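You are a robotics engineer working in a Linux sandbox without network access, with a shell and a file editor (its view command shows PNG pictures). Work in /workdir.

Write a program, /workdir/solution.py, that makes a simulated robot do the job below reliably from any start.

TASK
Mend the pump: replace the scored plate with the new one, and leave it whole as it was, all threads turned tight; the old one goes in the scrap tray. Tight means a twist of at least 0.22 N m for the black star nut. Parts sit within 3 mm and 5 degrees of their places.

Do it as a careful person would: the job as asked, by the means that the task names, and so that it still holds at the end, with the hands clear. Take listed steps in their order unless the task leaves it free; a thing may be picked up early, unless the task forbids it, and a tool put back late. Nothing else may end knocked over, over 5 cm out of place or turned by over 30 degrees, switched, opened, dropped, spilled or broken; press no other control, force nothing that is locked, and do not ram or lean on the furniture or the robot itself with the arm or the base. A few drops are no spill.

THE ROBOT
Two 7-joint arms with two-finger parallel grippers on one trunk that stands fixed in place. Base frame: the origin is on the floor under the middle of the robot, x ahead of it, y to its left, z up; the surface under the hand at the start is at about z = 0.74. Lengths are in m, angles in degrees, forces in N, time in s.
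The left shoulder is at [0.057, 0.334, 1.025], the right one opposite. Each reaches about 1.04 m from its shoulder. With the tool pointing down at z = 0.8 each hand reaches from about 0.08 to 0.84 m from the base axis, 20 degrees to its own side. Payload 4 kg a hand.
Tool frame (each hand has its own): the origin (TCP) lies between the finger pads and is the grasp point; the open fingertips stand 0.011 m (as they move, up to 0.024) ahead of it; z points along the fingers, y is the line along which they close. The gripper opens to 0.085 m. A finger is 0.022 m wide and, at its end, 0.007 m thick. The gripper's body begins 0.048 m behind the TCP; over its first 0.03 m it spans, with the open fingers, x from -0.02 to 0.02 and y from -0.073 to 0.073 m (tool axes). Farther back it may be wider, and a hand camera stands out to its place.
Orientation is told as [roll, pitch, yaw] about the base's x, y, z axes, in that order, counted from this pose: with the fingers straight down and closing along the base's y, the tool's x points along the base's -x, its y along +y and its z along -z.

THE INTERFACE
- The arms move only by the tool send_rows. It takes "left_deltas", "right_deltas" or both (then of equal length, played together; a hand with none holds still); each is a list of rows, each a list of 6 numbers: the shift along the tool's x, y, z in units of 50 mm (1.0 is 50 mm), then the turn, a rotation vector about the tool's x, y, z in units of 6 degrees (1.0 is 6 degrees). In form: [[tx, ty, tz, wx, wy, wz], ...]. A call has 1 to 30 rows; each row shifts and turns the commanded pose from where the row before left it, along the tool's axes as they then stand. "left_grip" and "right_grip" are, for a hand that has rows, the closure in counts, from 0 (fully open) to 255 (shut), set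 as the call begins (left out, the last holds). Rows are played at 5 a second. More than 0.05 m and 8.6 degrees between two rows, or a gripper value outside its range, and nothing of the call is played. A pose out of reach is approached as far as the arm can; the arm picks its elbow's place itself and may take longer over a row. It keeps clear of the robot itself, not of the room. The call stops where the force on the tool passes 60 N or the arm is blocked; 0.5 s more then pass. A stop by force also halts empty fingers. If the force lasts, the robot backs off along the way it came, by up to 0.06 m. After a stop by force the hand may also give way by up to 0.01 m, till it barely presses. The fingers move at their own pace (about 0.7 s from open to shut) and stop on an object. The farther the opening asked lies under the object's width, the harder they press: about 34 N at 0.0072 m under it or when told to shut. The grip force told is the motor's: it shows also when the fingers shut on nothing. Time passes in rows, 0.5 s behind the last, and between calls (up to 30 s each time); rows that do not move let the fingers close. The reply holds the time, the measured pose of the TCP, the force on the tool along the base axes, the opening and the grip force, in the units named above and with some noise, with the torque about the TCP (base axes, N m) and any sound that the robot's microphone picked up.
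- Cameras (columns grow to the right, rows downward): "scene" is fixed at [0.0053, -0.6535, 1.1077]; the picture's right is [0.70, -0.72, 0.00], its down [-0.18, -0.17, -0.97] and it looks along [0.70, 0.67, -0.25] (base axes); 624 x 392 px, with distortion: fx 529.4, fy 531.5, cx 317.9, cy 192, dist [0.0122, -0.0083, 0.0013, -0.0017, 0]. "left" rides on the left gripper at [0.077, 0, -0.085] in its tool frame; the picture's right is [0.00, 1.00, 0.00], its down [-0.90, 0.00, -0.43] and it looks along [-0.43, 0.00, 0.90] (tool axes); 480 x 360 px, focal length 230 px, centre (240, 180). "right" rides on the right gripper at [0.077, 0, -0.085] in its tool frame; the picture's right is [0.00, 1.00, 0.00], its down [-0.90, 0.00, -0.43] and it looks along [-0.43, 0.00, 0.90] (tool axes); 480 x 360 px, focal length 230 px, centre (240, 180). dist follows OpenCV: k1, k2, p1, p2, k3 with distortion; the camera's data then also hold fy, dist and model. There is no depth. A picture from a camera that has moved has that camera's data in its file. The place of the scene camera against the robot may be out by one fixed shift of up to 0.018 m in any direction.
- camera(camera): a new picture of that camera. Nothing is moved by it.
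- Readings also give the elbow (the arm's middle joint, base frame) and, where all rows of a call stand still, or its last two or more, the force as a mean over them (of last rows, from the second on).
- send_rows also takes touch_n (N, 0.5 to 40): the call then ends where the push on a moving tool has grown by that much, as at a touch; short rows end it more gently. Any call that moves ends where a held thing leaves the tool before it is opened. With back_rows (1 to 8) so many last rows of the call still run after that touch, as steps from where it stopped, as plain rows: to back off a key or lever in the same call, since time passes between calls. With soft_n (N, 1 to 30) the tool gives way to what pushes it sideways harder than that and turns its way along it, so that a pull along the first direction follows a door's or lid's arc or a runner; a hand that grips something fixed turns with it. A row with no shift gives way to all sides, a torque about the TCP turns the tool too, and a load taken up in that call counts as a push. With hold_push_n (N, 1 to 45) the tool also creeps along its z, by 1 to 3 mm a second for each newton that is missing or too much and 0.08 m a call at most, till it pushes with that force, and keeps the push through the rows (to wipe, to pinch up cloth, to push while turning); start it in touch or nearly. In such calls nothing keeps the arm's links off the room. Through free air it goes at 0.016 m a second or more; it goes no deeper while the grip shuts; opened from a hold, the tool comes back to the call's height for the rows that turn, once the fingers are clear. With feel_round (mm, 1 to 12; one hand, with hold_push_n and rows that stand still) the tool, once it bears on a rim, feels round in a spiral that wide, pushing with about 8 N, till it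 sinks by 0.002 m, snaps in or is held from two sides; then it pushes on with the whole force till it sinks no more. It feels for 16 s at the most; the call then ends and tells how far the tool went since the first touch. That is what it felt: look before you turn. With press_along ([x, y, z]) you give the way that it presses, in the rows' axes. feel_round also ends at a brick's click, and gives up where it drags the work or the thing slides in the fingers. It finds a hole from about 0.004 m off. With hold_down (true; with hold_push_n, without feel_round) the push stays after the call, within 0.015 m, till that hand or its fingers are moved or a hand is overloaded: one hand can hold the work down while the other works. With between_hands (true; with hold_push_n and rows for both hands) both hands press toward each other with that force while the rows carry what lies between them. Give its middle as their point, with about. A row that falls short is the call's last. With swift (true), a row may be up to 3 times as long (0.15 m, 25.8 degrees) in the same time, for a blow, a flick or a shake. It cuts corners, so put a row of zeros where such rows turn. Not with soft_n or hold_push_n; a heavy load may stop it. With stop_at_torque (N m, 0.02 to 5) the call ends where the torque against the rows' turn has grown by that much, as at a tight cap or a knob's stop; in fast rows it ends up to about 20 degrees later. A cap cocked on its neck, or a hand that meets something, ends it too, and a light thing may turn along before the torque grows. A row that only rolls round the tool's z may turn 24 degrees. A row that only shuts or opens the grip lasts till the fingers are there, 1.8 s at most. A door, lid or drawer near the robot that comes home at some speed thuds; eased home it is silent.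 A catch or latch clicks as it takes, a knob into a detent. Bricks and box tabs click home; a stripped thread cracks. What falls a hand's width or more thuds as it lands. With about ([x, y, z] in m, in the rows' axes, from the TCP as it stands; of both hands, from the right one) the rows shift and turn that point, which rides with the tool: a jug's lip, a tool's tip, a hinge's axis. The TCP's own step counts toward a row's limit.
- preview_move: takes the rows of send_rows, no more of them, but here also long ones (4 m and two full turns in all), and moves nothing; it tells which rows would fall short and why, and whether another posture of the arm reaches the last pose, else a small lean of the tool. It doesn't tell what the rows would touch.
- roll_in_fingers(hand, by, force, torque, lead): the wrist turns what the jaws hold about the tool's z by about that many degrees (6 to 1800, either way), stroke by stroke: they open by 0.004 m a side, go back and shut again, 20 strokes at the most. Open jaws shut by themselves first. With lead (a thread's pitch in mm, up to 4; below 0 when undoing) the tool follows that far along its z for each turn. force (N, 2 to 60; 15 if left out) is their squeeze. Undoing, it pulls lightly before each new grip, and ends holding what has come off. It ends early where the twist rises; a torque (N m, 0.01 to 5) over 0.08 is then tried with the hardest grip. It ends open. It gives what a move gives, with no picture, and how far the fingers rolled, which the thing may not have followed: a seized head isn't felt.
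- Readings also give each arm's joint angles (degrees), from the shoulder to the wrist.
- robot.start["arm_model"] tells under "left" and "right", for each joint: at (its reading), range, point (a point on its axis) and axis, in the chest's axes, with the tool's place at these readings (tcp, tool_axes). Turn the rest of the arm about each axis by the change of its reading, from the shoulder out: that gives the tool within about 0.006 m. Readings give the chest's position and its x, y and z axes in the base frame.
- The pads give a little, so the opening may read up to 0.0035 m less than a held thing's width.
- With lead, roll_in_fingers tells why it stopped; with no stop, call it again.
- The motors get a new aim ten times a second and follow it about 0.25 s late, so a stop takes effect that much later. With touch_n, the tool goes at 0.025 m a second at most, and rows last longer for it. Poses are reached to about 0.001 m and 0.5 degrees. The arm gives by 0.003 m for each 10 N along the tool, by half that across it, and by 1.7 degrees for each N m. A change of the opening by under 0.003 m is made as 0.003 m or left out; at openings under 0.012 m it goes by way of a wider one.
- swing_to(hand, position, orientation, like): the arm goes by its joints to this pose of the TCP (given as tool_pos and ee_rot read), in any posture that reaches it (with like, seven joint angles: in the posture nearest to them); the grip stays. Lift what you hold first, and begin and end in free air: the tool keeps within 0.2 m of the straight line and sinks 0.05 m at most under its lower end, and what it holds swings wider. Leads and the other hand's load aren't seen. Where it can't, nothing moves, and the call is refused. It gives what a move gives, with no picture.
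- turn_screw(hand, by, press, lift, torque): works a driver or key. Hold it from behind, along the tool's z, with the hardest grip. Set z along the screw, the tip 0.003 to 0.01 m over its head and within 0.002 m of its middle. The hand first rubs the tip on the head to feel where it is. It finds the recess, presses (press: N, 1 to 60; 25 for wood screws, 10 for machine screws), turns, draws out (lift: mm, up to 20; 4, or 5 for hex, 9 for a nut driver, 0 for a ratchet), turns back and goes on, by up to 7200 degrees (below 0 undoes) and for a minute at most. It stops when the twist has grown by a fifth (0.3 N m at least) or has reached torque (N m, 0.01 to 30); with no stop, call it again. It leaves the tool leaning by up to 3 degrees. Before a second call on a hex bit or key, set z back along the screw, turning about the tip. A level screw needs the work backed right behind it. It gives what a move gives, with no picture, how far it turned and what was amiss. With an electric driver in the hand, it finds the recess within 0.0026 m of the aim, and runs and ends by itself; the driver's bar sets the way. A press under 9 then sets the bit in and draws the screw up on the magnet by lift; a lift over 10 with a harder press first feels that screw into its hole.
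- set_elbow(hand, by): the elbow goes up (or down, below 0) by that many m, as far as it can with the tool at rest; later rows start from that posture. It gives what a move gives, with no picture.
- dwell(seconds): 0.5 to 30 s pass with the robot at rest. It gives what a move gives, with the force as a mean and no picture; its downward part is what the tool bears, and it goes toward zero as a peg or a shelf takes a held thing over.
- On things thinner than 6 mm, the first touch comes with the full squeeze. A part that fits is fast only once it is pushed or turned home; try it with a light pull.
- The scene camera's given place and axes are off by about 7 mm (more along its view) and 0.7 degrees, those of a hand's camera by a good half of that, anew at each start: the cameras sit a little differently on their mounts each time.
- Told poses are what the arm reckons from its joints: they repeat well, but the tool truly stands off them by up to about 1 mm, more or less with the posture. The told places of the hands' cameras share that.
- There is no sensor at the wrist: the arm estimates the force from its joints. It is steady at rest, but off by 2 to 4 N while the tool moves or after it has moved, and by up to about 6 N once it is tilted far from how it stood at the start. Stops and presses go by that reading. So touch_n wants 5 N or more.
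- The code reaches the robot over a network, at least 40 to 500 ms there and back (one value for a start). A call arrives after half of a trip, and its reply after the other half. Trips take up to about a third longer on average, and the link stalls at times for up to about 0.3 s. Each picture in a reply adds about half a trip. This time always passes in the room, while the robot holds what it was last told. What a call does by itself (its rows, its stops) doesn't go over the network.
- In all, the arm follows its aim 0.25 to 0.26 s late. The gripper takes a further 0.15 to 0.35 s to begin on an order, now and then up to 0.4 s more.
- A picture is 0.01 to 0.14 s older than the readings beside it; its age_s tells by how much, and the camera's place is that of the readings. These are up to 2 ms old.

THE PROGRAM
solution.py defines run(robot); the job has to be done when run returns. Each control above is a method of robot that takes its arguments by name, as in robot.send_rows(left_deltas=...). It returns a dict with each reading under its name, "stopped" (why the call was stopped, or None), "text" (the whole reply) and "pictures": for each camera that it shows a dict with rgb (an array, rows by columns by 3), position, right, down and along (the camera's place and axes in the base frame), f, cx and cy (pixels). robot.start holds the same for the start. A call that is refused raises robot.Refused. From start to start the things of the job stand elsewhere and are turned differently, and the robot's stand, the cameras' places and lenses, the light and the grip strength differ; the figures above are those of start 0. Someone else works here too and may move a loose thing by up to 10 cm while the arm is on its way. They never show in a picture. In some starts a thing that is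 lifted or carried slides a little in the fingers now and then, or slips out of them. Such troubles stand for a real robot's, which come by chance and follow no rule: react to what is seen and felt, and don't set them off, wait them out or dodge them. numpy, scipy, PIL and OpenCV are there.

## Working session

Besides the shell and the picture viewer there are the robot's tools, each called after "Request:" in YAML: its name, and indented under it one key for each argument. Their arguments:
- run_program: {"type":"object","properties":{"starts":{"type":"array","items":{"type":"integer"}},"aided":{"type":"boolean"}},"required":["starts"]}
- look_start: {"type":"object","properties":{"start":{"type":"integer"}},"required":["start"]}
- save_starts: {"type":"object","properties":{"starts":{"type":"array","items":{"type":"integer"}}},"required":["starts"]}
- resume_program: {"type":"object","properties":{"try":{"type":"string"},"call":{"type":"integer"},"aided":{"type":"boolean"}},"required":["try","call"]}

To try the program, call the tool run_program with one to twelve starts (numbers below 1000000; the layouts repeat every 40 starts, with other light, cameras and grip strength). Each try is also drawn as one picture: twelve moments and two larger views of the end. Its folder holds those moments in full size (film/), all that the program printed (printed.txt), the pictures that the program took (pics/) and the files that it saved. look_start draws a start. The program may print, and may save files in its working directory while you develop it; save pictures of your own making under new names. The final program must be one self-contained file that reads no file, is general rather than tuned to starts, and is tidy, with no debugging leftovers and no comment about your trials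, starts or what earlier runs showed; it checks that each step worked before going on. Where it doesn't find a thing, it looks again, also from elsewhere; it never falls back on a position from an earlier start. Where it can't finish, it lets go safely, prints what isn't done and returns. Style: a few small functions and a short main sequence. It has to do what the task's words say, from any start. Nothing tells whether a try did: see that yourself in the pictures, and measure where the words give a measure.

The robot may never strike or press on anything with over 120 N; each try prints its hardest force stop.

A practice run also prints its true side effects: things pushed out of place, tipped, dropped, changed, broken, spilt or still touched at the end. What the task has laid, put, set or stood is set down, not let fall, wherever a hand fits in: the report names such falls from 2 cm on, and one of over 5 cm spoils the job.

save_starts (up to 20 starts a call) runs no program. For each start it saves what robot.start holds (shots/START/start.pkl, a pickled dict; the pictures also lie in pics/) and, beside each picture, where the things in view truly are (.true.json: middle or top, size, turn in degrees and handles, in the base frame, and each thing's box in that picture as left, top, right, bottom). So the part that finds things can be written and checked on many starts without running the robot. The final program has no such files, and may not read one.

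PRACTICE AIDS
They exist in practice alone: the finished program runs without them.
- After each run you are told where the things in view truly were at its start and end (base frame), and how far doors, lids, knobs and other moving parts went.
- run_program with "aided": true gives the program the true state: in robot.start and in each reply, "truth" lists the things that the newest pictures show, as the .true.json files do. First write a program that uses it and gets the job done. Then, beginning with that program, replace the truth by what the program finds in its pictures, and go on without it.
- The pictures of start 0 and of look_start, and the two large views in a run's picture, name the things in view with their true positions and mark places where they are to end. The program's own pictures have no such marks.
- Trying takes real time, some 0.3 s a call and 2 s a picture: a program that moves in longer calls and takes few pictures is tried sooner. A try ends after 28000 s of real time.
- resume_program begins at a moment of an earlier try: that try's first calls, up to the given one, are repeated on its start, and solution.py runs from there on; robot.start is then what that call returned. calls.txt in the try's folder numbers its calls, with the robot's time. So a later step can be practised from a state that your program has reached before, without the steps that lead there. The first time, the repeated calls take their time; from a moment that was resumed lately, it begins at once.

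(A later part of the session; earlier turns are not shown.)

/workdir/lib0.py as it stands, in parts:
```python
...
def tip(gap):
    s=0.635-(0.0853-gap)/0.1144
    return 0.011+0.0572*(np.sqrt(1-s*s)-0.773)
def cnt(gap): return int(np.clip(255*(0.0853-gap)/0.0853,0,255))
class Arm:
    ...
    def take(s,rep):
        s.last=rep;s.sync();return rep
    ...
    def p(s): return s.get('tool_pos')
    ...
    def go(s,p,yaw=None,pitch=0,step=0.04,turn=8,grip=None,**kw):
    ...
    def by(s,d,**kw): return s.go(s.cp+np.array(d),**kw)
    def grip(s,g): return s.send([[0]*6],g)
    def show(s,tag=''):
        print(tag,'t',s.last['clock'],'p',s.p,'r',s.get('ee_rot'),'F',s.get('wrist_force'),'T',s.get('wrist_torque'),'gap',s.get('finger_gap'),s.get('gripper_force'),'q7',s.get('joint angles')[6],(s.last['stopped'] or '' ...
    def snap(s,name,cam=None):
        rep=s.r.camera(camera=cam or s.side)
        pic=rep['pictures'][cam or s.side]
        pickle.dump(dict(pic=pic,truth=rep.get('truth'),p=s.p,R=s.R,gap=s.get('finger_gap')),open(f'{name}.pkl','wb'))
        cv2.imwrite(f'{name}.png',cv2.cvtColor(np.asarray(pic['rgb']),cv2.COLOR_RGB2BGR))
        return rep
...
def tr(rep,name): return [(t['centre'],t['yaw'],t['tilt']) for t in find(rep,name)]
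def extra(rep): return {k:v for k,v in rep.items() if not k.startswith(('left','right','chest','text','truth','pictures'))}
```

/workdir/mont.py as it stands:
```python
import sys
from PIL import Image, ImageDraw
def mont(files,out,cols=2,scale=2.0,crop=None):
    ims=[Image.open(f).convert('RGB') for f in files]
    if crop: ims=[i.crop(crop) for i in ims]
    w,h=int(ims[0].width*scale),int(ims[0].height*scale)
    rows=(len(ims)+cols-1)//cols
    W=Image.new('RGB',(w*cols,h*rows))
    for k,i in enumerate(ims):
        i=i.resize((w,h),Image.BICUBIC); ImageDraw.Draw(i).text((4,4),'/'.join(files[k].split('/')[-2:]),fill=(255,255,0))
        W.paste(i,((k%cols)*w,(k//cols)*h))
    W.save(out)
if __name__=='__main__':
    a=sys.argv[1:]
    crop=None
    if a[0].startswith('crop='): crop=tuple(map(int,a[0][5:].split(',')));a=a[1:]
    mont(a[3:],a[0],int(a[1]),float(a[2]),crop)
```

```bash
cd /workdir; d=$(ls -d runs/* | tail -1); echo $d; cut -c1-230 $d/printed.txt | head -42
```

```text
runs/007_start0
 t 5.0 p [0.6905 0.1199 0.8811] r [ 0.1 -0.1 29.9] F [0.8 0.1 0.2] T [-0.01  0.06  0.25] gap 0.0439 0.0 q7 114.1  
strokes t 109.8 p [0.6901 0.1201 0.8862] r [ 0.  -0.3 30. ] F [1.3 0.4 0. ] T [-0.08  0.48  0.13] gap 0.0446 0.0 q7 114.6  
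{'stopped': 'it has come off its thread and is still held', 'clock': 122.3, 'fingers rolled': -290.0, 'strokes': 2} [([0.69, 0.12, 0.874], -38.0, 0), ([0.69, 0.02, 0.863], -90.0, 0)]
 t 122.3 p [0.69   0.1196 0.8935] r [  0.1   0.  -39.9] F [1.2 0.1 0.7] T [-0.22  0.15  0.29] gap 0.0324 34.0 q7 -156.0 it has come off its thread and is still held 
 t 124.0 p [0.6896 0.1199 0.902 ] r [  0.1   0.  -39.9] F [ 0.7  0.4 -0.1] T [-0.22  0.16  0.06] gap 0.0324 33.8 q7 -156.1  
[([0.689, 0.12, 0.882], -38.0, 0), ([0.69, 0.02, 0.863], -90.0, 0)]
down t 136.6 p [ 0.4008 -0.0009  0.7672] r [-0.1  0.  90.4] F [2.6 0.4 0.5] T [-0.15  0.44  0.03] gap 0.0324 33.8 q7 15.9 stopped in row 7 (left hand): the force on the tool changed by as much as was asked; the c 
[([0.401, -0.001, 0.748], 92.0, 0), ([0.69, 0.02, 0.863], -90.0, 0)]
 t 148.6 p [0.6897 0.0189 0.8812] r [ 0.   0.2 30. ] F [ 1.   1.5 -0.9] T [-0.16  0.25  0.15] gap 0.0439 0.0 q7 114.5  
strokes t 263.3 p [0.6899 0.0192 0.8869] r [ 0.  0. 30.] F [ 1.  -0.1 -0.6] T [0.07 0.25 0.15] gap 0.0446 0.0 q7 117.5  
{'stopped': 'it has come off its thread and is still held', 'clock': 275.1, 'fingers rolled': -280.0, 'strokes': 2} [([0.401, -0.001, 0.748], 92.0, 0), ([0.69, 0.02, 0.874], -48.0, 0)]
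 t 275.1 p [0.6897 0.0193 0.8928] r [  0.2  -0.2 -50.1] F [-0.7  0.4  0.3] T [-0.06 -0.08  0.33] gap 0.0324 33.9 q7 -156.5 it has come off its thread and is still held 
 t 276.9 p [0.6898 0.0194 0.9014] r [  0.2  -0.2 -50.1] F [ 0.3 -1.2 -0.7] T [0.15 0.13 0.21] gap 0.0324 33.8 q7 -156.5  
[([0.401, -0.001, 0.748], 92.0, 0), ([0.69, 0.02, 0.882], -48.0, 0)]
down t 289.6 p [0.4002 0.0785 0.7631] r [ 0.  -0.1 90.5] F [ 1.4 -1.1  0.1] T [0.26 0.22 0.39] gap 0.032 33.9 q7 18.3 stopped in row 7 (left hand): the force on the tool changed by as much as was asked; the c 
[([0.401, -0.001, 0.748], 92.0, 0), ([0.4, 0.079, 0.748], 91.0, 0)]
real 223.70341753959656
 t 309.9 p [0.6892 0.0689 0.8646] r [ 0.   0.1 89.7] F [1.1 1.  0.7] T [-0.17  0.28  0.22] gap 0.0698 0.1 q7 55.7  
gripped t 311.9 p [0.6893 0.069  0.8648] r [-0.1  0.1 89.7] F [0.5 0.8 1. ] T [-0.23  0.26  0.23] gap 0.054 33.9 q7 55.8  
lifted t 315.5 p [0.6889 0.0687 0.9105] r [-0.1  0.1 89.7] F [ 1.1  0.6 -1.2] T [-0.16  0.42  0.13] gap 0.054 33.7 q7 57.7  
[([0.689, 0.07, 0.895], -90.0, 0)]
down t 324.2 p [0.4    0.3597 0.762 ] r [ 0.   0.1 89.8] F [ 1.5 -0.3  1.8] T [0.   0.36 0.08] gap 0.054 33.5 q7 49.0 stopped in row 7 (left hand): the force on the tool changed by as much as was asked; the c 
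[([0.4, 0.36, 0.746], -90.0, 0)]
 t 345.8 p [0.6907 0.071  0.8465] r [ 0.1 -0.3 90. ] F [ 0.7 -0.2  1.3] T [-0.06  0.27  0.12] gap 0.0698 0.1 q7 54.9  
gripped t 347.9 p [0.6902 0.0701 0.8463] r [ 0.  -0.3 90. ] F [1.  0.2 1. ] T [-0.14  0.38  0.06] gap 0.054 33.9 q7 54.7  
lifted t 351.5 p [0.6908 0.0703 0.8919] r [ 0.  -0.3 90. ] F [-0.2  0.6 -5.9] T [-0.23  0.18  0.04] gap 0.054 34.0 q7 56.7  
[([0.691, 0.07, 0.879], -90.0, 0)]
down t 361.3 p [0.5304 0.3605 0.7615] r [ 0.1 -0.1 90. ] F [ 0.8 -0.3 -2. ] T [-0.02  0.01  0.4 ] gap 0.054 33.7 q7 57.1 stopped in row 7 (left hand): the force on the tool changed by as much as was asked; the c 
[([0.53, 0.36, 0.749], -90.0, 0)]
 t 384.3 p [0.689  0.0875 0.8493] r [ 0.  -0.1 90.2] F [0.8 0.5 1.9] T [-0.09  0.24  0.26] gap 0.0551 0.1 q7 55.5  
gripped t 386.1 p [0.6898 0.0876 0.8507] r [-0.2 -0.1 90.3] F [1.4 0.2 0.8] T [ 0.05 -0.16  0.11] gap 0.0396 33.2 q7 55.4  
lifted t 389.8 p [0.6893 0.0871 0.8966] r [-0.1 -0.1 90.2] F [ 1.3 -0.3  0.8] T [0.06 0.15 0.27] gap 0.0396 33.6 q7 57.2  
[([0.689, 0.087, 0.879], -90.0, 0), ([0.69, 0.053, 0.834], -45.0, 0)]
down t 396.9 p [0.4997 0.0603 0.7654] r [-0.1 -0.1 90.2] F [1.6 0.3 1.7] T [0.13 0.35 0.3 ] gap 0.0389 32.0 q7 27.7 stopped in row 7 (left hand): the force on the tool changed by as much as was asked; the c 
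[([0.499, 0.06, 0.749], -100.0, 0), ([0.69, 0.053, 0.834], -45.0, 0)]
 t 407.5 p [0.6896 0.0527 0.8492] r [ 0.2  0.  90. ] F [ 0.1 -0.1  2.3] T [-0.09  0.04  0.21] gap 0.0551 0.1 q7 54.9  
gripped t 409.5 p [0.6896 0.0524 0.8497] r [ 0.2  0.  90. ] F [0.  0.1 2.5] T [-0.12  0.03  0.21] gap 0.0313 33.8 q7 54.9  
lifted t 413.1 p [0.6898 0.0525 0.8955] r [ 0.2  0.  90. ] F [ 0.3 -0.1  0.4] T [0.   0.09 0.04] gap 0.0313 34.0 q7 56.9  
[([0.499, 0.06, 0.749], -100.0, 0), ([0.69, 0.054, 0.88], -45.0, 0)]
down t 422.9 p [ 0.4996 -0.02    0.7647] r [ 0.2  0.  90. ] F [ 0.7 -0.6  0.9] T [-0.01  0.24  0.36] gap 0.0313 33.2 q7 24.1 stopped in row 7 (left hand): the force on the tool changed by as much as was asked; the c 
[([0.499, 0.06, 0.749], -100.0, 0), ([0.499, -0.02, 0.749], -45.0, 0)]
 t 443.6 p [0.6894 0.0697 0.8369] r [ 0.   0.  89.9] F [0.3 1.3 1.9] T [-0.11  0.03  0.41] gap 0.0698 0.1 q7 54.3  
```

```bash
cd /workdir/runs/007_start0; python3 ../../mont.py ../../v/a.png 4 1 s_cover_1.png s_after_clear_1.png s_after_steel_1.png s_plate_1.png s_bare_1.png s_bare_2.png s_bare_3.png s_bare_side.png  nut0_0.png nut0_1.png nut0_2.png overview.png;  python3 ../../mont.py ../../v/b.png 4 1 clear_g0.png clear_g1.png clear_g2.png clear_t1.png steel_g0.png steel_g1.png steel_g2.png steel_t1.png rotor0_g1.png rotor0_t1.png rotor1_g1.png rotor1_t1.png score_g1.png score_t1.png nut0_t1.png nut0_t2.png
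```

```text
(no output)
```

View /workdir/v/a.png

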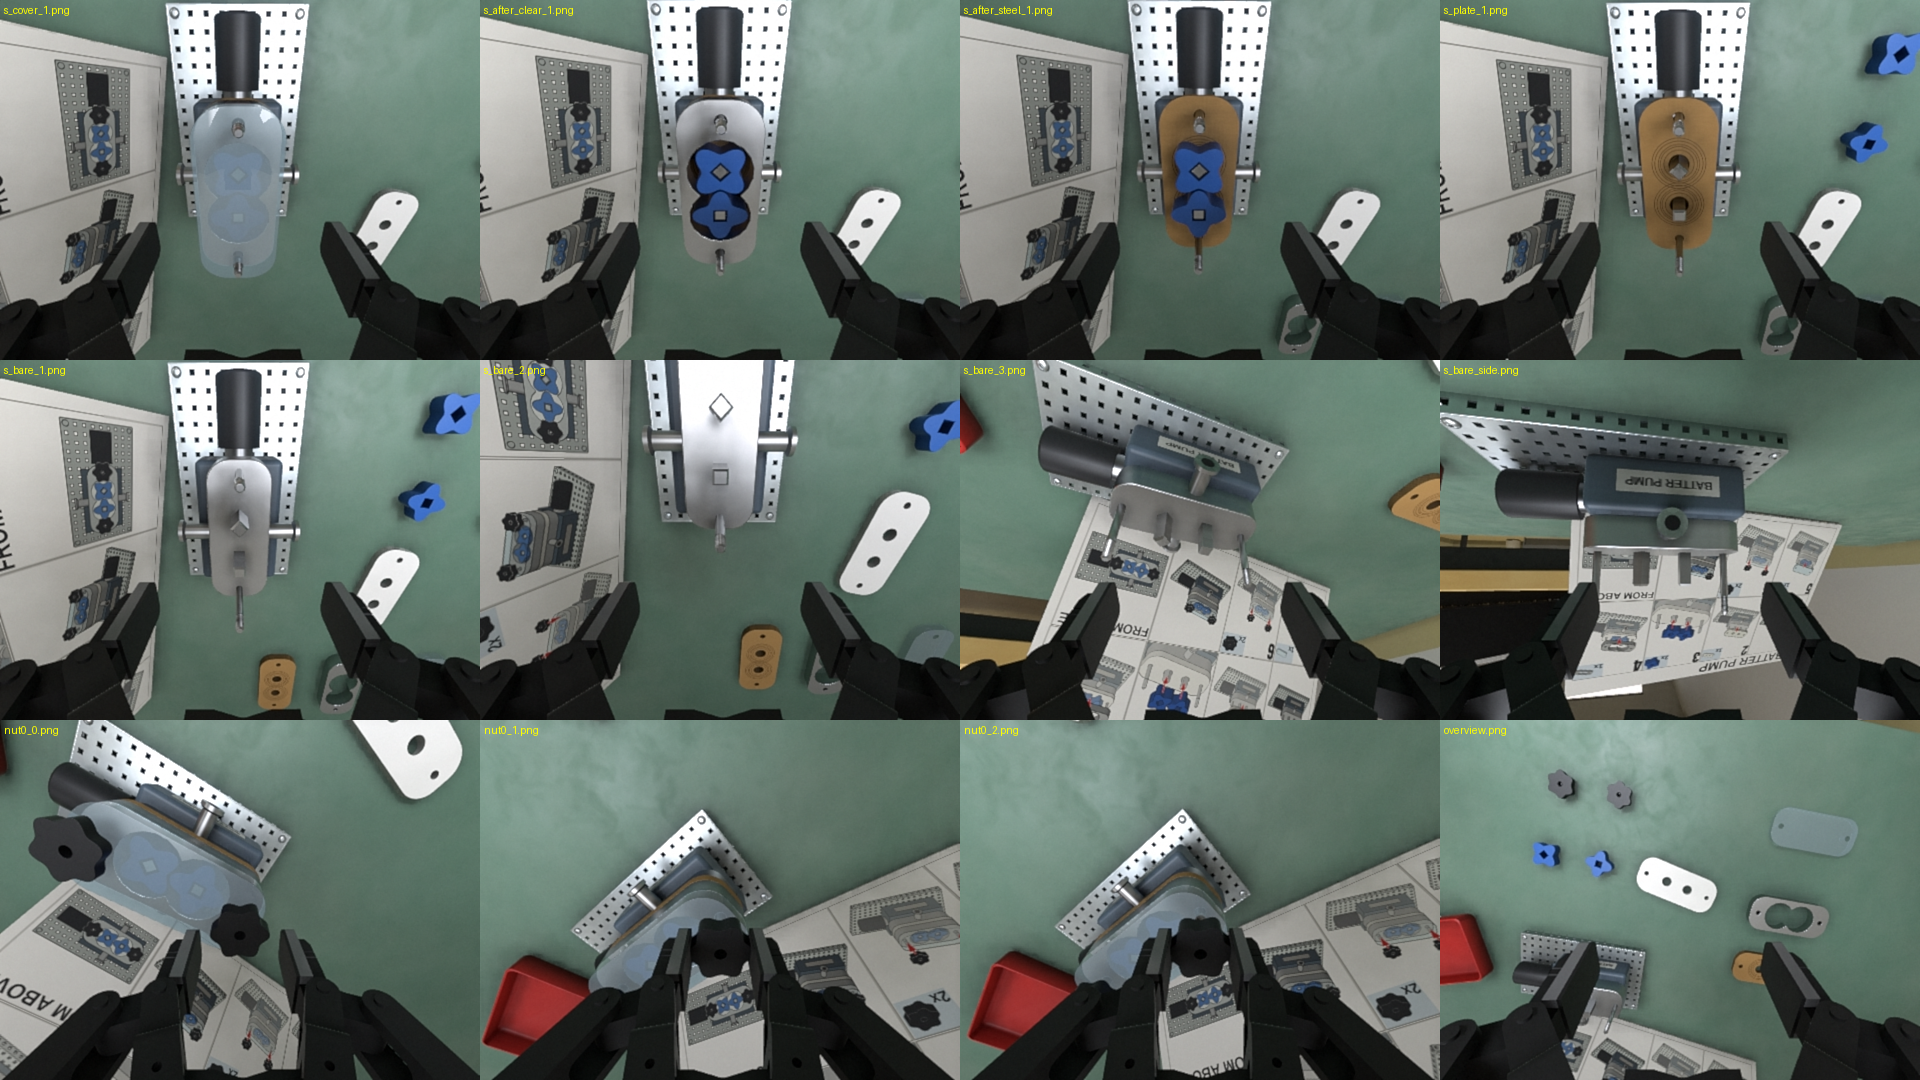

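View /workdir/v/b.png

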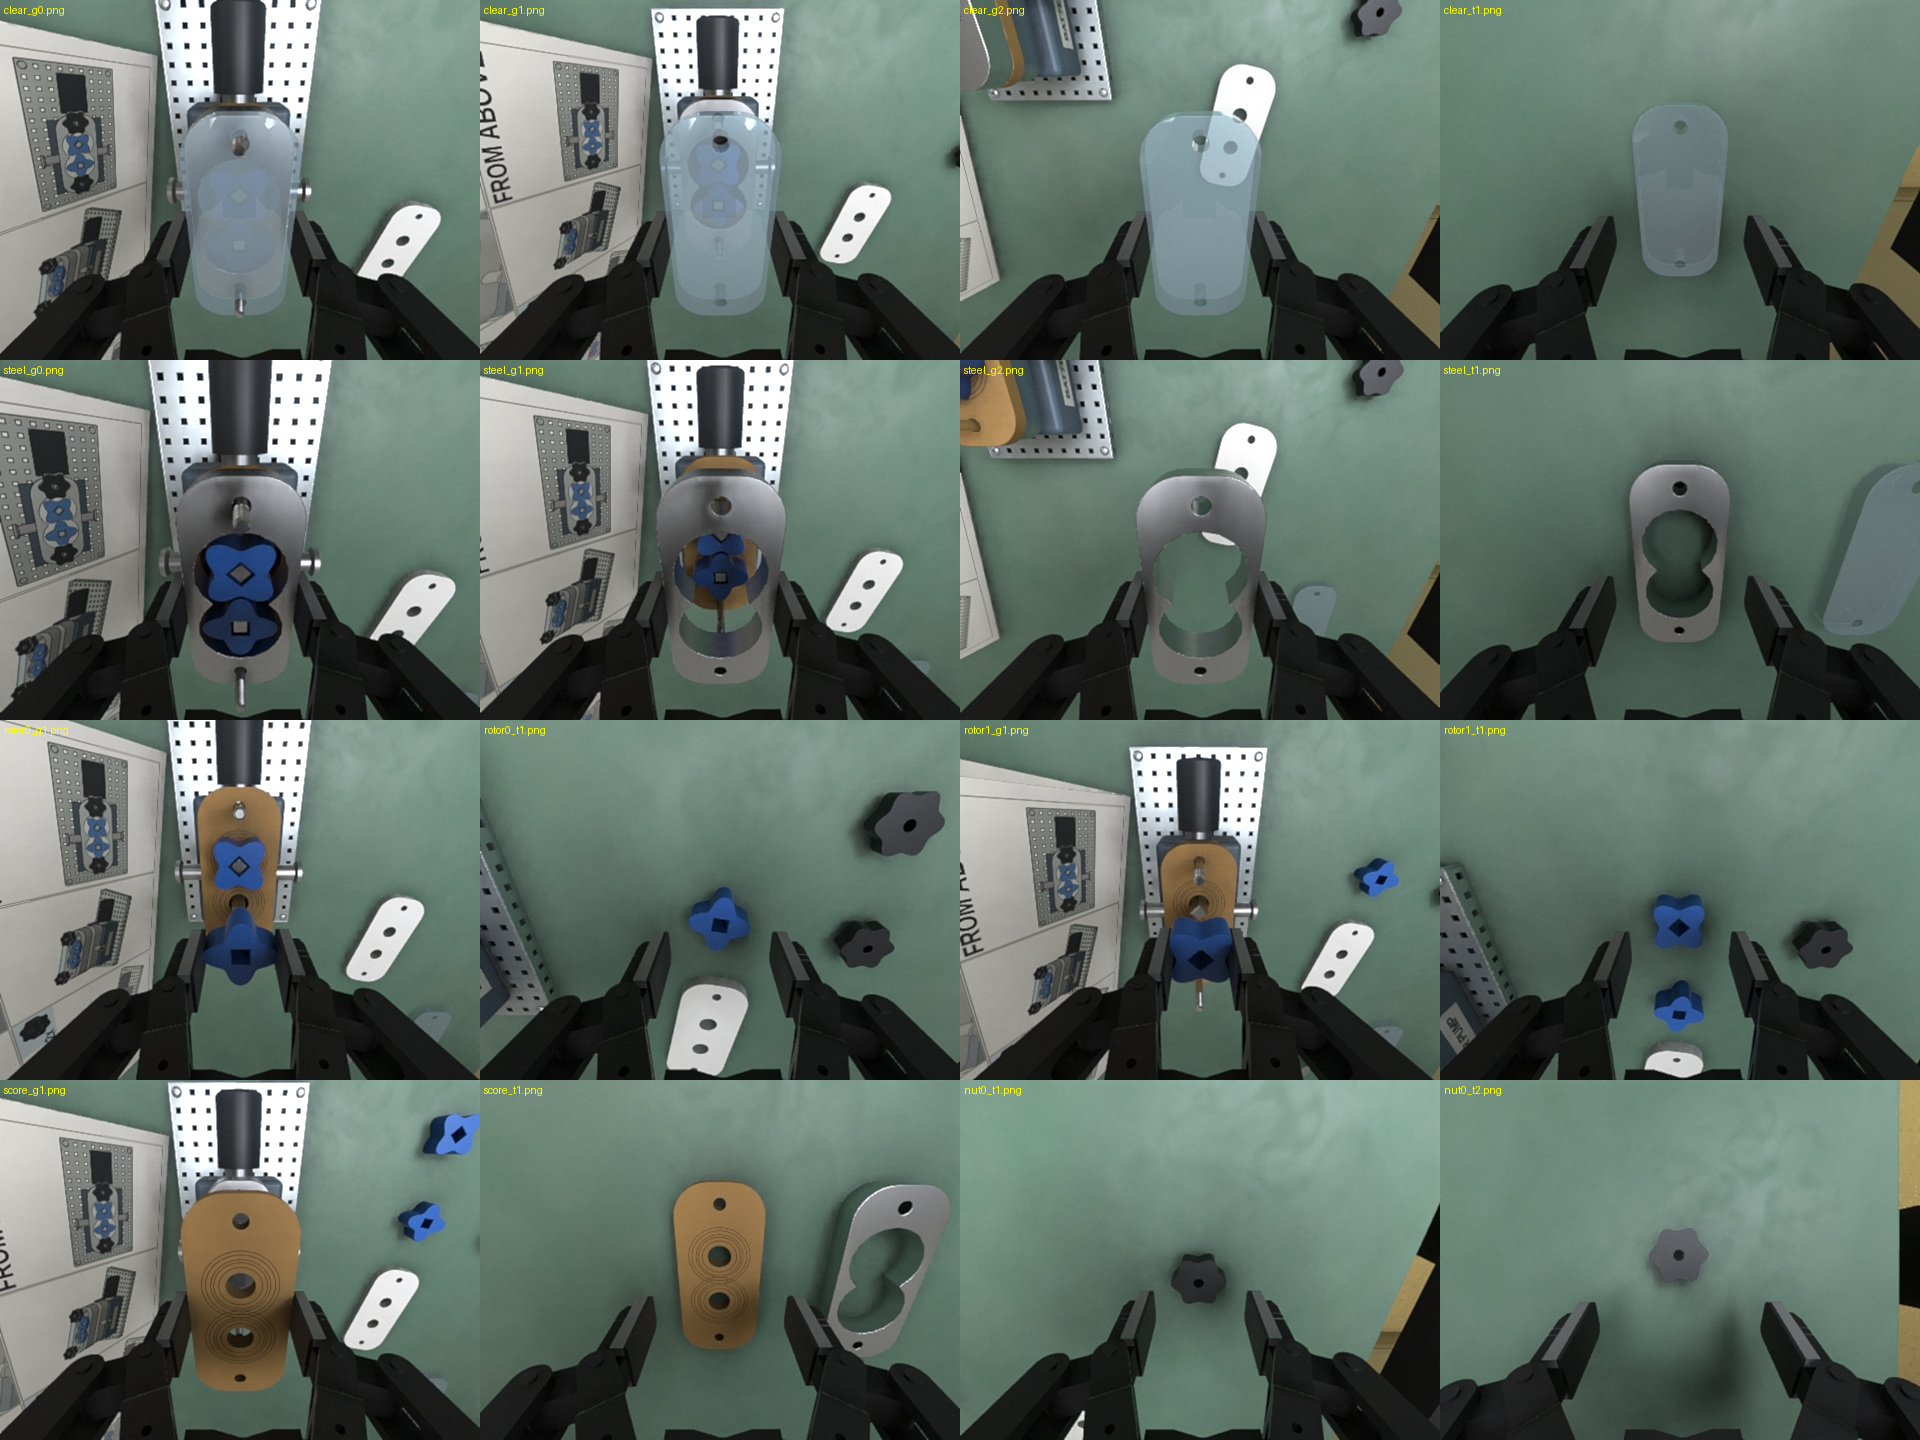

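```bash
cd /workdir
cat > geo.py <<'E'
import numpy as np, cv2, pickle
from scipy.spatial.transform import Rotation as Rot
def load(f): return pickle.load(open(f,'rb'))
def camof(pic): return np.array(pic['position'],float), np.array([pic['right'],pic['down'],pic['along']],float)
def project(P,c,M,f=230.4):
    q=(P-c)@M.T
    return q[...,:2]/q[...,2:]*f+[240,180]
def rectify(pic,ctr,z,size=(0.08,0.14),res=0.0002,cam=None,off=(0,0)):
    c,M=cam or camof(pic)
    xs=np.arange(-size[0]/2,size[0]/2,res);ys=np.arange(-size[1]/2,size[1]/2,res)
    X,Y=np.meshgrid(xs,ys,indexing='ij')
    P=np.stack([X+ctr[0],Y+ctr[1],np.full_like(X,z)],-1)
    uv=(project(P,c,M,pic['f'])+off).astype(np.float32)
    return cv2.remap(np.asarray(pic['rgb']),uv[...,0],uv[...,1],cv2.INTER_CUBIC)
def grid(im,res,step=0.01):
    im=im.copy();h,w=im.shape[:2];k=step/res
    for i in range(-30,31):
        for j in range(-30,31):
            cv2.drawMarker(im,(int(round(w/2+i*k)),int(round(h/2+j*k))),(255,0,0) if i or j else (255,255,0),cv2.MARKER_CROSS,5)
    return im
def save(f,im): cv2.imwrite(f,cv2.cvtColor(im,cv2.COLOR_RGB2BGR))
E
python3 - <<'E'
from geo import *
D='runs/007_start0/'
ims=[]
for n,z in (('s_bare_2',0.752),('s_bare_1',0.752),('s_bare_3',0.752)):
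    ims.append(grid(rectify(load(D+n+'.pkl')['pic'],(0.69,0.04),z,(0.15,0.24),0.0004),0.0004))
a=np.hstack(ims)
ims=[]
for n,z in (('s_plate_1',0.825),('s_after_clear_1',0.843),('s_bare_2',0.842)):
    ims.append(grid(rectify(load(D+n+'.pkl')['pic'],(0.69,0.07),z,(0.075,0.12),0.0002),0.0002))
b=np.hstack(ims)
ims=[]
for n,z,c in (('nut0_t2',0.756,(0.401,-0.001)),('rotor1_t2',0.757,(0.499,-0.02)),('clear_t2',0.752,(0.4,0.33))):
    ims.append(grid(rectify(load(D+n+'.pkl')['pic'],c,z,(0.0375*1.5,0.06*1.5),0.00015),0.00015))
c=np.hstack(ims)
w=min(a.shape[1],b.shape[1],c.shape[1])
save('v/a.png',np.vstack([a[:,:w],b[:,:w],c[:,:w]]))
E
```

```text
(no output)
```

View /workdir/v/a.png

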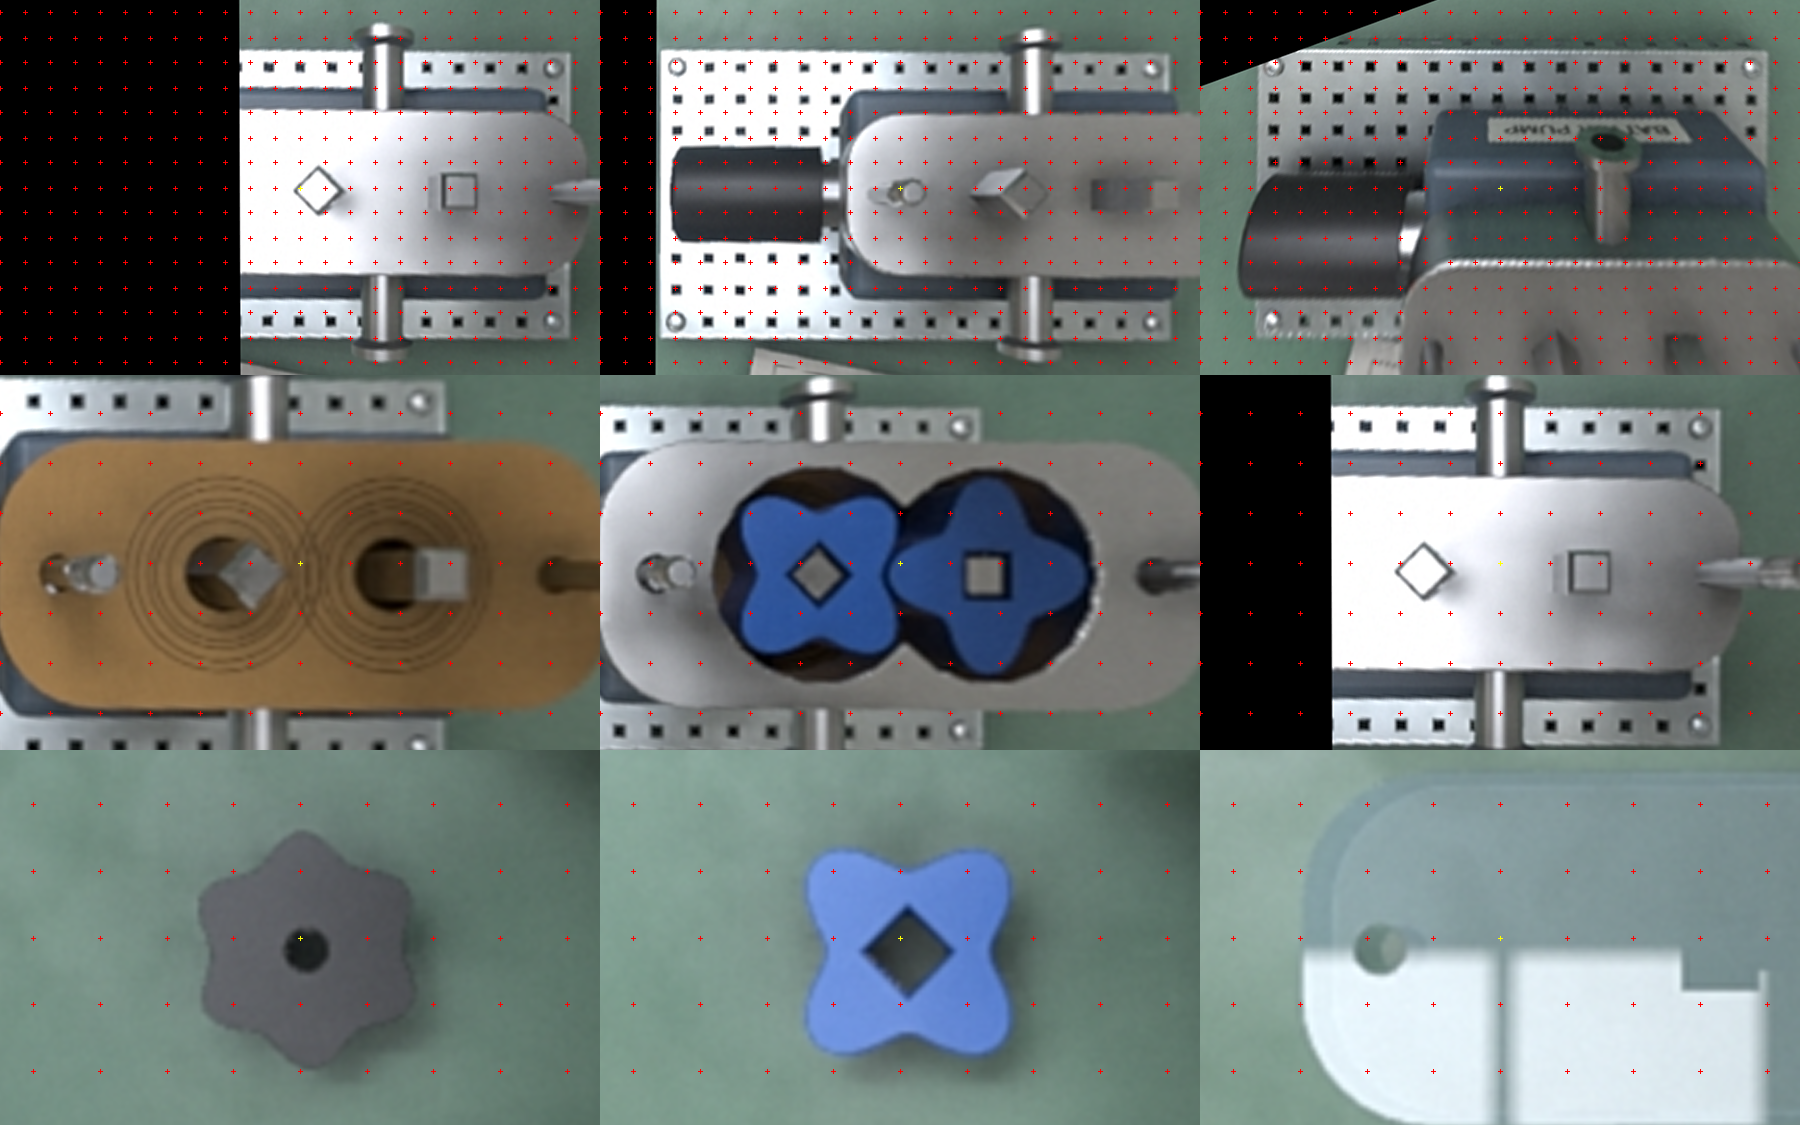

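```bash
cd /workdir; cat lib0.py > solution.py; cat >> solution.py <<'E'
def pick(L,xy,yaw,gap,z0=0.74):
    L.go([*xy,0.83],yaw,grip=cnt(gap+0.016))
    L.go([*xy,z0+0.0025+tip(gap)],step=0.01)
    L.grip(255);L.show('gripped')
    L.go([*xy,0.90],step=0.02)
def seat(L,name,xy,yaw,zb,gap,top,offs=()):
    L.go([*xy,top+0.006+0.0025+tip(gap)],yaw);print(tr(L.snap(name[:5]+'_h'),name))
    for o in list(offs)+[(0,0)]:
        L.go([xy[0]+o[0],xy[1]+o[1],top+0.004+0.0025+tip(gap)],yaw,step=0.005);L.show('over')
        L.go([xy[0]+o[0],xy[1]+o[1],zb+tip(gap)-0.003],touch_n=8,step=0.003);L.show(f'down {o} left {L.p[2]-zb-0.0025-tip(gap):.4f}');print(tr(L.last,name))
        if o!=(0,0): L.go([xy[0]+o[0],xy[1]+o[1],top+0.006+0.0025+tip(gap)],step=0.005)
def run(robot):
    L=Arm(robot,'left');L.show()
    L.go([0.55,0.2,0.9],77)
    pick(L,(0.512,0.179),77,0.054)
    seat(L,'new plate',(0.69,0.07),90,0.815,0.054,0.867,[(0.001,0),(0,0.001),(0,0.002),(0.002,0)])
    L.grip(cnt(0.07));L.go([0.69,0.07,0.9],step=0.01);print(tr(L.snap('a'),'new plate'))
    pick(L,(0.499,-0.02),90,0.0313)
    seat(L,'blue rotor',(0.69,0.053),90,0.825,0.0313,0.845,[(0.001,0),(0,0.001),(0,0.002),(0.002,0)])
    L.grip(cnt(0.045));L.go([0.69,0.053,0.9],step=0.01);print(tr(L.snap('b'),'blue rotor'))
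    pick(L,(0.499,0.06),125,0.0313)
    seat(L,'blue rotor',(0.69,0.087),135,0.825,0.0313,0.845)
    L.grip(cnt(0.038));L.show();L.go([0.69,0.087,0.9],step=0.01);print(tr(L.snap('c'),'blue rotor'))
    pick(L,(0.53,0.36),90,0.054)
    seat(L,'steel rotor housing',(0.69,0.07),90,0.825,0.054,0.867)
    L.grip(cnt(0.07));L.go([0.69,0.07,0.9],step=0.01);print(tr(L.snap('d'),'steel rotor housing'))
    pick(L,(0.40,0.36),90,0.054)
    seat(L,'clear pump cover',(0.69,0.07),90,0.843,0.054,0.867)
    L.grip(cnt(0.07));L.go([0.69,0.07,0.9],step=0.01);print(tr(L.snap('e'),'clear pump cover'))
    for k,(xy,y) in enumerate((((0.401,-0.001),0.12),((0.40,0.079),0.02))):
        pick(L,xy,91,0.032,0.742)
        seat(L,'black star nut',(0.69,y),270,0.855,0.032,0.867,[(0.001,0),(0,0.002)] if k==0 else [])
        for i in range(5):
            rep=L.take(robot.roll_in_fingers(hand='left',by=1800,lead=1.0,force=20,torque=0.3));print(extra(rep),tr(rep,'black star nut'));L.show()
            if rep['stopped']: break
        L.grip(cnt(0.05));L.by([0,0,0.02]);L.snap(f'f{k}');L.go([0.65,0.1,0.91])
E
```

```text
(no output)
```

Request:
resume_program:
  try: "007_start0"
  call: 247
  aided: true

```text
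start 0: the program ran to its end; ended at 1058 s after 116 calls; force stops 0; side effects: none; picture: runs/008_start0/film.png
truly, at the start (base frame, m): new plate middle [0.512, 0.179, 0.745], turned 77.0 degrees; blue rotor middle [0.69, 0.087, 0.834], turned -90.0 degrees; blue rotor middle [0.69, 0.053, 0.834], turned -45.0 degrees; steel rotor housing middle [0.69, 0.07, 0.834], turned -90.0 degrees; clear pump cover middle [0.69, 0.07, 0.849], turned -90.0 degrees; black star nut middle [0.69, 0.12, 0.863], turned -90.0 degrees; black star nut middle [0.69, 0.02, 0.863], turned -90.0 degrees; scored plate middle [0.69, 0.07, 0.82], turned -90.0 degrees; pump scrap top [0.692, -0.203, 0.744], turned -73.0 degrees; scrap tray middle [0.692, -0.203, 0.755], turned -73.0 degrees
truly, at the end (base frame, m): new plate middle [0.508, 0.181, 0.745], turned 78.0 degrees; blue rotor middle [0.69, 0.087, 0.824], turned -90.0 degrees; blue rotor middle [0.462, -0.091, 0.749], turned -51.0 degrees; steel rotor housing middle [0.69, 0.07, 0.824], turned -90.0 degrees; clear pump cover middle [0.544, 0.09, 0.751], turned -94.0 degrees; black star nut middle [0.69, 0.12, 0.863], turned -87.0 degrees; black star nut middle [0.69, 0.02, 0.863], turned -89.0 degrees; scored plate middle [0.631, 0.36, 0.745], turned -90.0 degrees; pump scrap top [0.692, -0.203, 0.744], turned -73.0 degrees; batter pump leaflet middle [0.889, 0.168, 0.873], turned -101.0 degrees; scrap tray middle [0.692, -0.203, 0.755], turned -73.0 degrees
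he force on the tool changed by as much as was asked; the c 
[([0.69, 0.12, 0.869], -89.0, 0), ([0.4, 0.079, 0.748], 91.0, 0)]
{'stopped': None, 'clock': 734.9, 'fingers rolled': 1000.0, 'strokes': 6} [([0.69, 0.12, 0.866], -10.0, 0), ([0.4, 0.079, 0.748], 91.0, 0)]
 t 734.9 p [0.69   0.1205 0.885 ] r [ -0.4   0.1 -10. ] F [ 0.3 -0.3  0.2] T [-0.02  0.03  0.35] gap 0.0482 0.1 q7 160.7  
{'stopped': None, 'clock': 796.6, 'fingers rolled': 720.0, 'strokes': 5} [([0.69, 0.12, 0.864], -11.0, 0), ([0.4, 0.079, 0.748], 91.0, 0)]
 t 796.6 p [0.6903 0.1194 0.8825] r [  0.3   0.3 -10.6] F [ 0.2  0.4 -0.1] T [-0.09 -0.01  0.19] gap 0.0482 0.0 q7 161.4  
{'stopped': 'the twist at the wrist rose to the torque asked for', 'clock': 849.9, 'fingers rolled': 425.0, 'strokes': 5} [([0.69, 0.12, 0.863], -87.0, 0), ([0.4, 0.079, 0.748], 91.0, 0)]
 t 849.9 p [0.69   0.1206 0.881 ] r [  0.4  -1.1 149.1] F [0.2 1.1 0.7] T [-0.11 -0.07  0.25] gap 0.0482 0.1 q7 12.0 the twist at the wrist rose to the torque asked for 
gripped t 859.9 p [0.3998 0.0787 0.7673] r [-0.1 -0.1 90.8] F [-0.5  0.9  0.9] T [-0.2  -0.27  0.32] gap 0.032 34.1 q7 36.1  
[([0.69, 0.12, 0.863], -87.0, 0), ([0.69, 0.021, 0.881], -90.0, 0)]
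over t 869.0 p [0.6901 0.0197 0.896 ] r [  0.1   0.  -90. ] F [0.4 0.5 0. ] T [0.06 0.08 0.27] gap 0.032 34.0 q7 -112.1  
down (0, 0) left 0.0049 t 871.2 p [0.69   0.0196 0.8856] r [  0.1   0.  -90.1] F [-0.4 -1.1  1.5] T [0.17 0.01 0.21] gap 0.032 33.8 q7 -111.7 stopped in row 7 (left hand): the force on the tool changed by as much as was asked; the c 
[([0.69, 0.12, 0.863], -87.0, 0), ([0.69, 0.02, 0.869], -90.0, 0)]
{'stopped': None, 'clock': 936.8, 'fingers rolled': 990.0, 'strokes': 6} [([0.69, 0.12, 0.863], -87.0, 0), ([0.69, 0.02, 0.866], 0.0, 0)]
 t 936.8 p [0.6896 0.0196 0.8831] r [ 0.7 -0.1 -0.5] F [-0.1 -1.1  1.2] T [0.05 0.05 0.15] gap 0.0479 0.1 q7 151.7  
{'stopped': None, 'clock': 998.9, 'fingers rolled': 720.0, 'strokes': 5} [([0.69, 0.12, 0.863], -87.0, 0), ([0.69, 0.02, 0.864], 0.0, 0)]
 t 998.9 p [0.6893 0.0206 0.8817] r [ 0.6 -0.3 -0.6] F [0.5 0.9 0.9] T [-0.22  0.02  0.12] gap 0.0479 0.1 q7 150.9  
{'stopped': 'the twist at the wrist rose to the torque asked for', 'clock': 1053.3, 'fingers rolled': 424.0, 'strokes': 5} [([0.69, 0.12, 0.863], -87.0, 0), ([0.69, 0.02, 0.863], -89.0, 0)]
 t 1053.3 p [0.6899 0.0193 0.8803] r [ -0.7   0.  146.6] F [ 0.2  0.8 -0.2] T [-0.23  0.14  0.13] gap 0.0482 0.1 q7 6.6 the twist at the wrist rose to the torque asked for
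```

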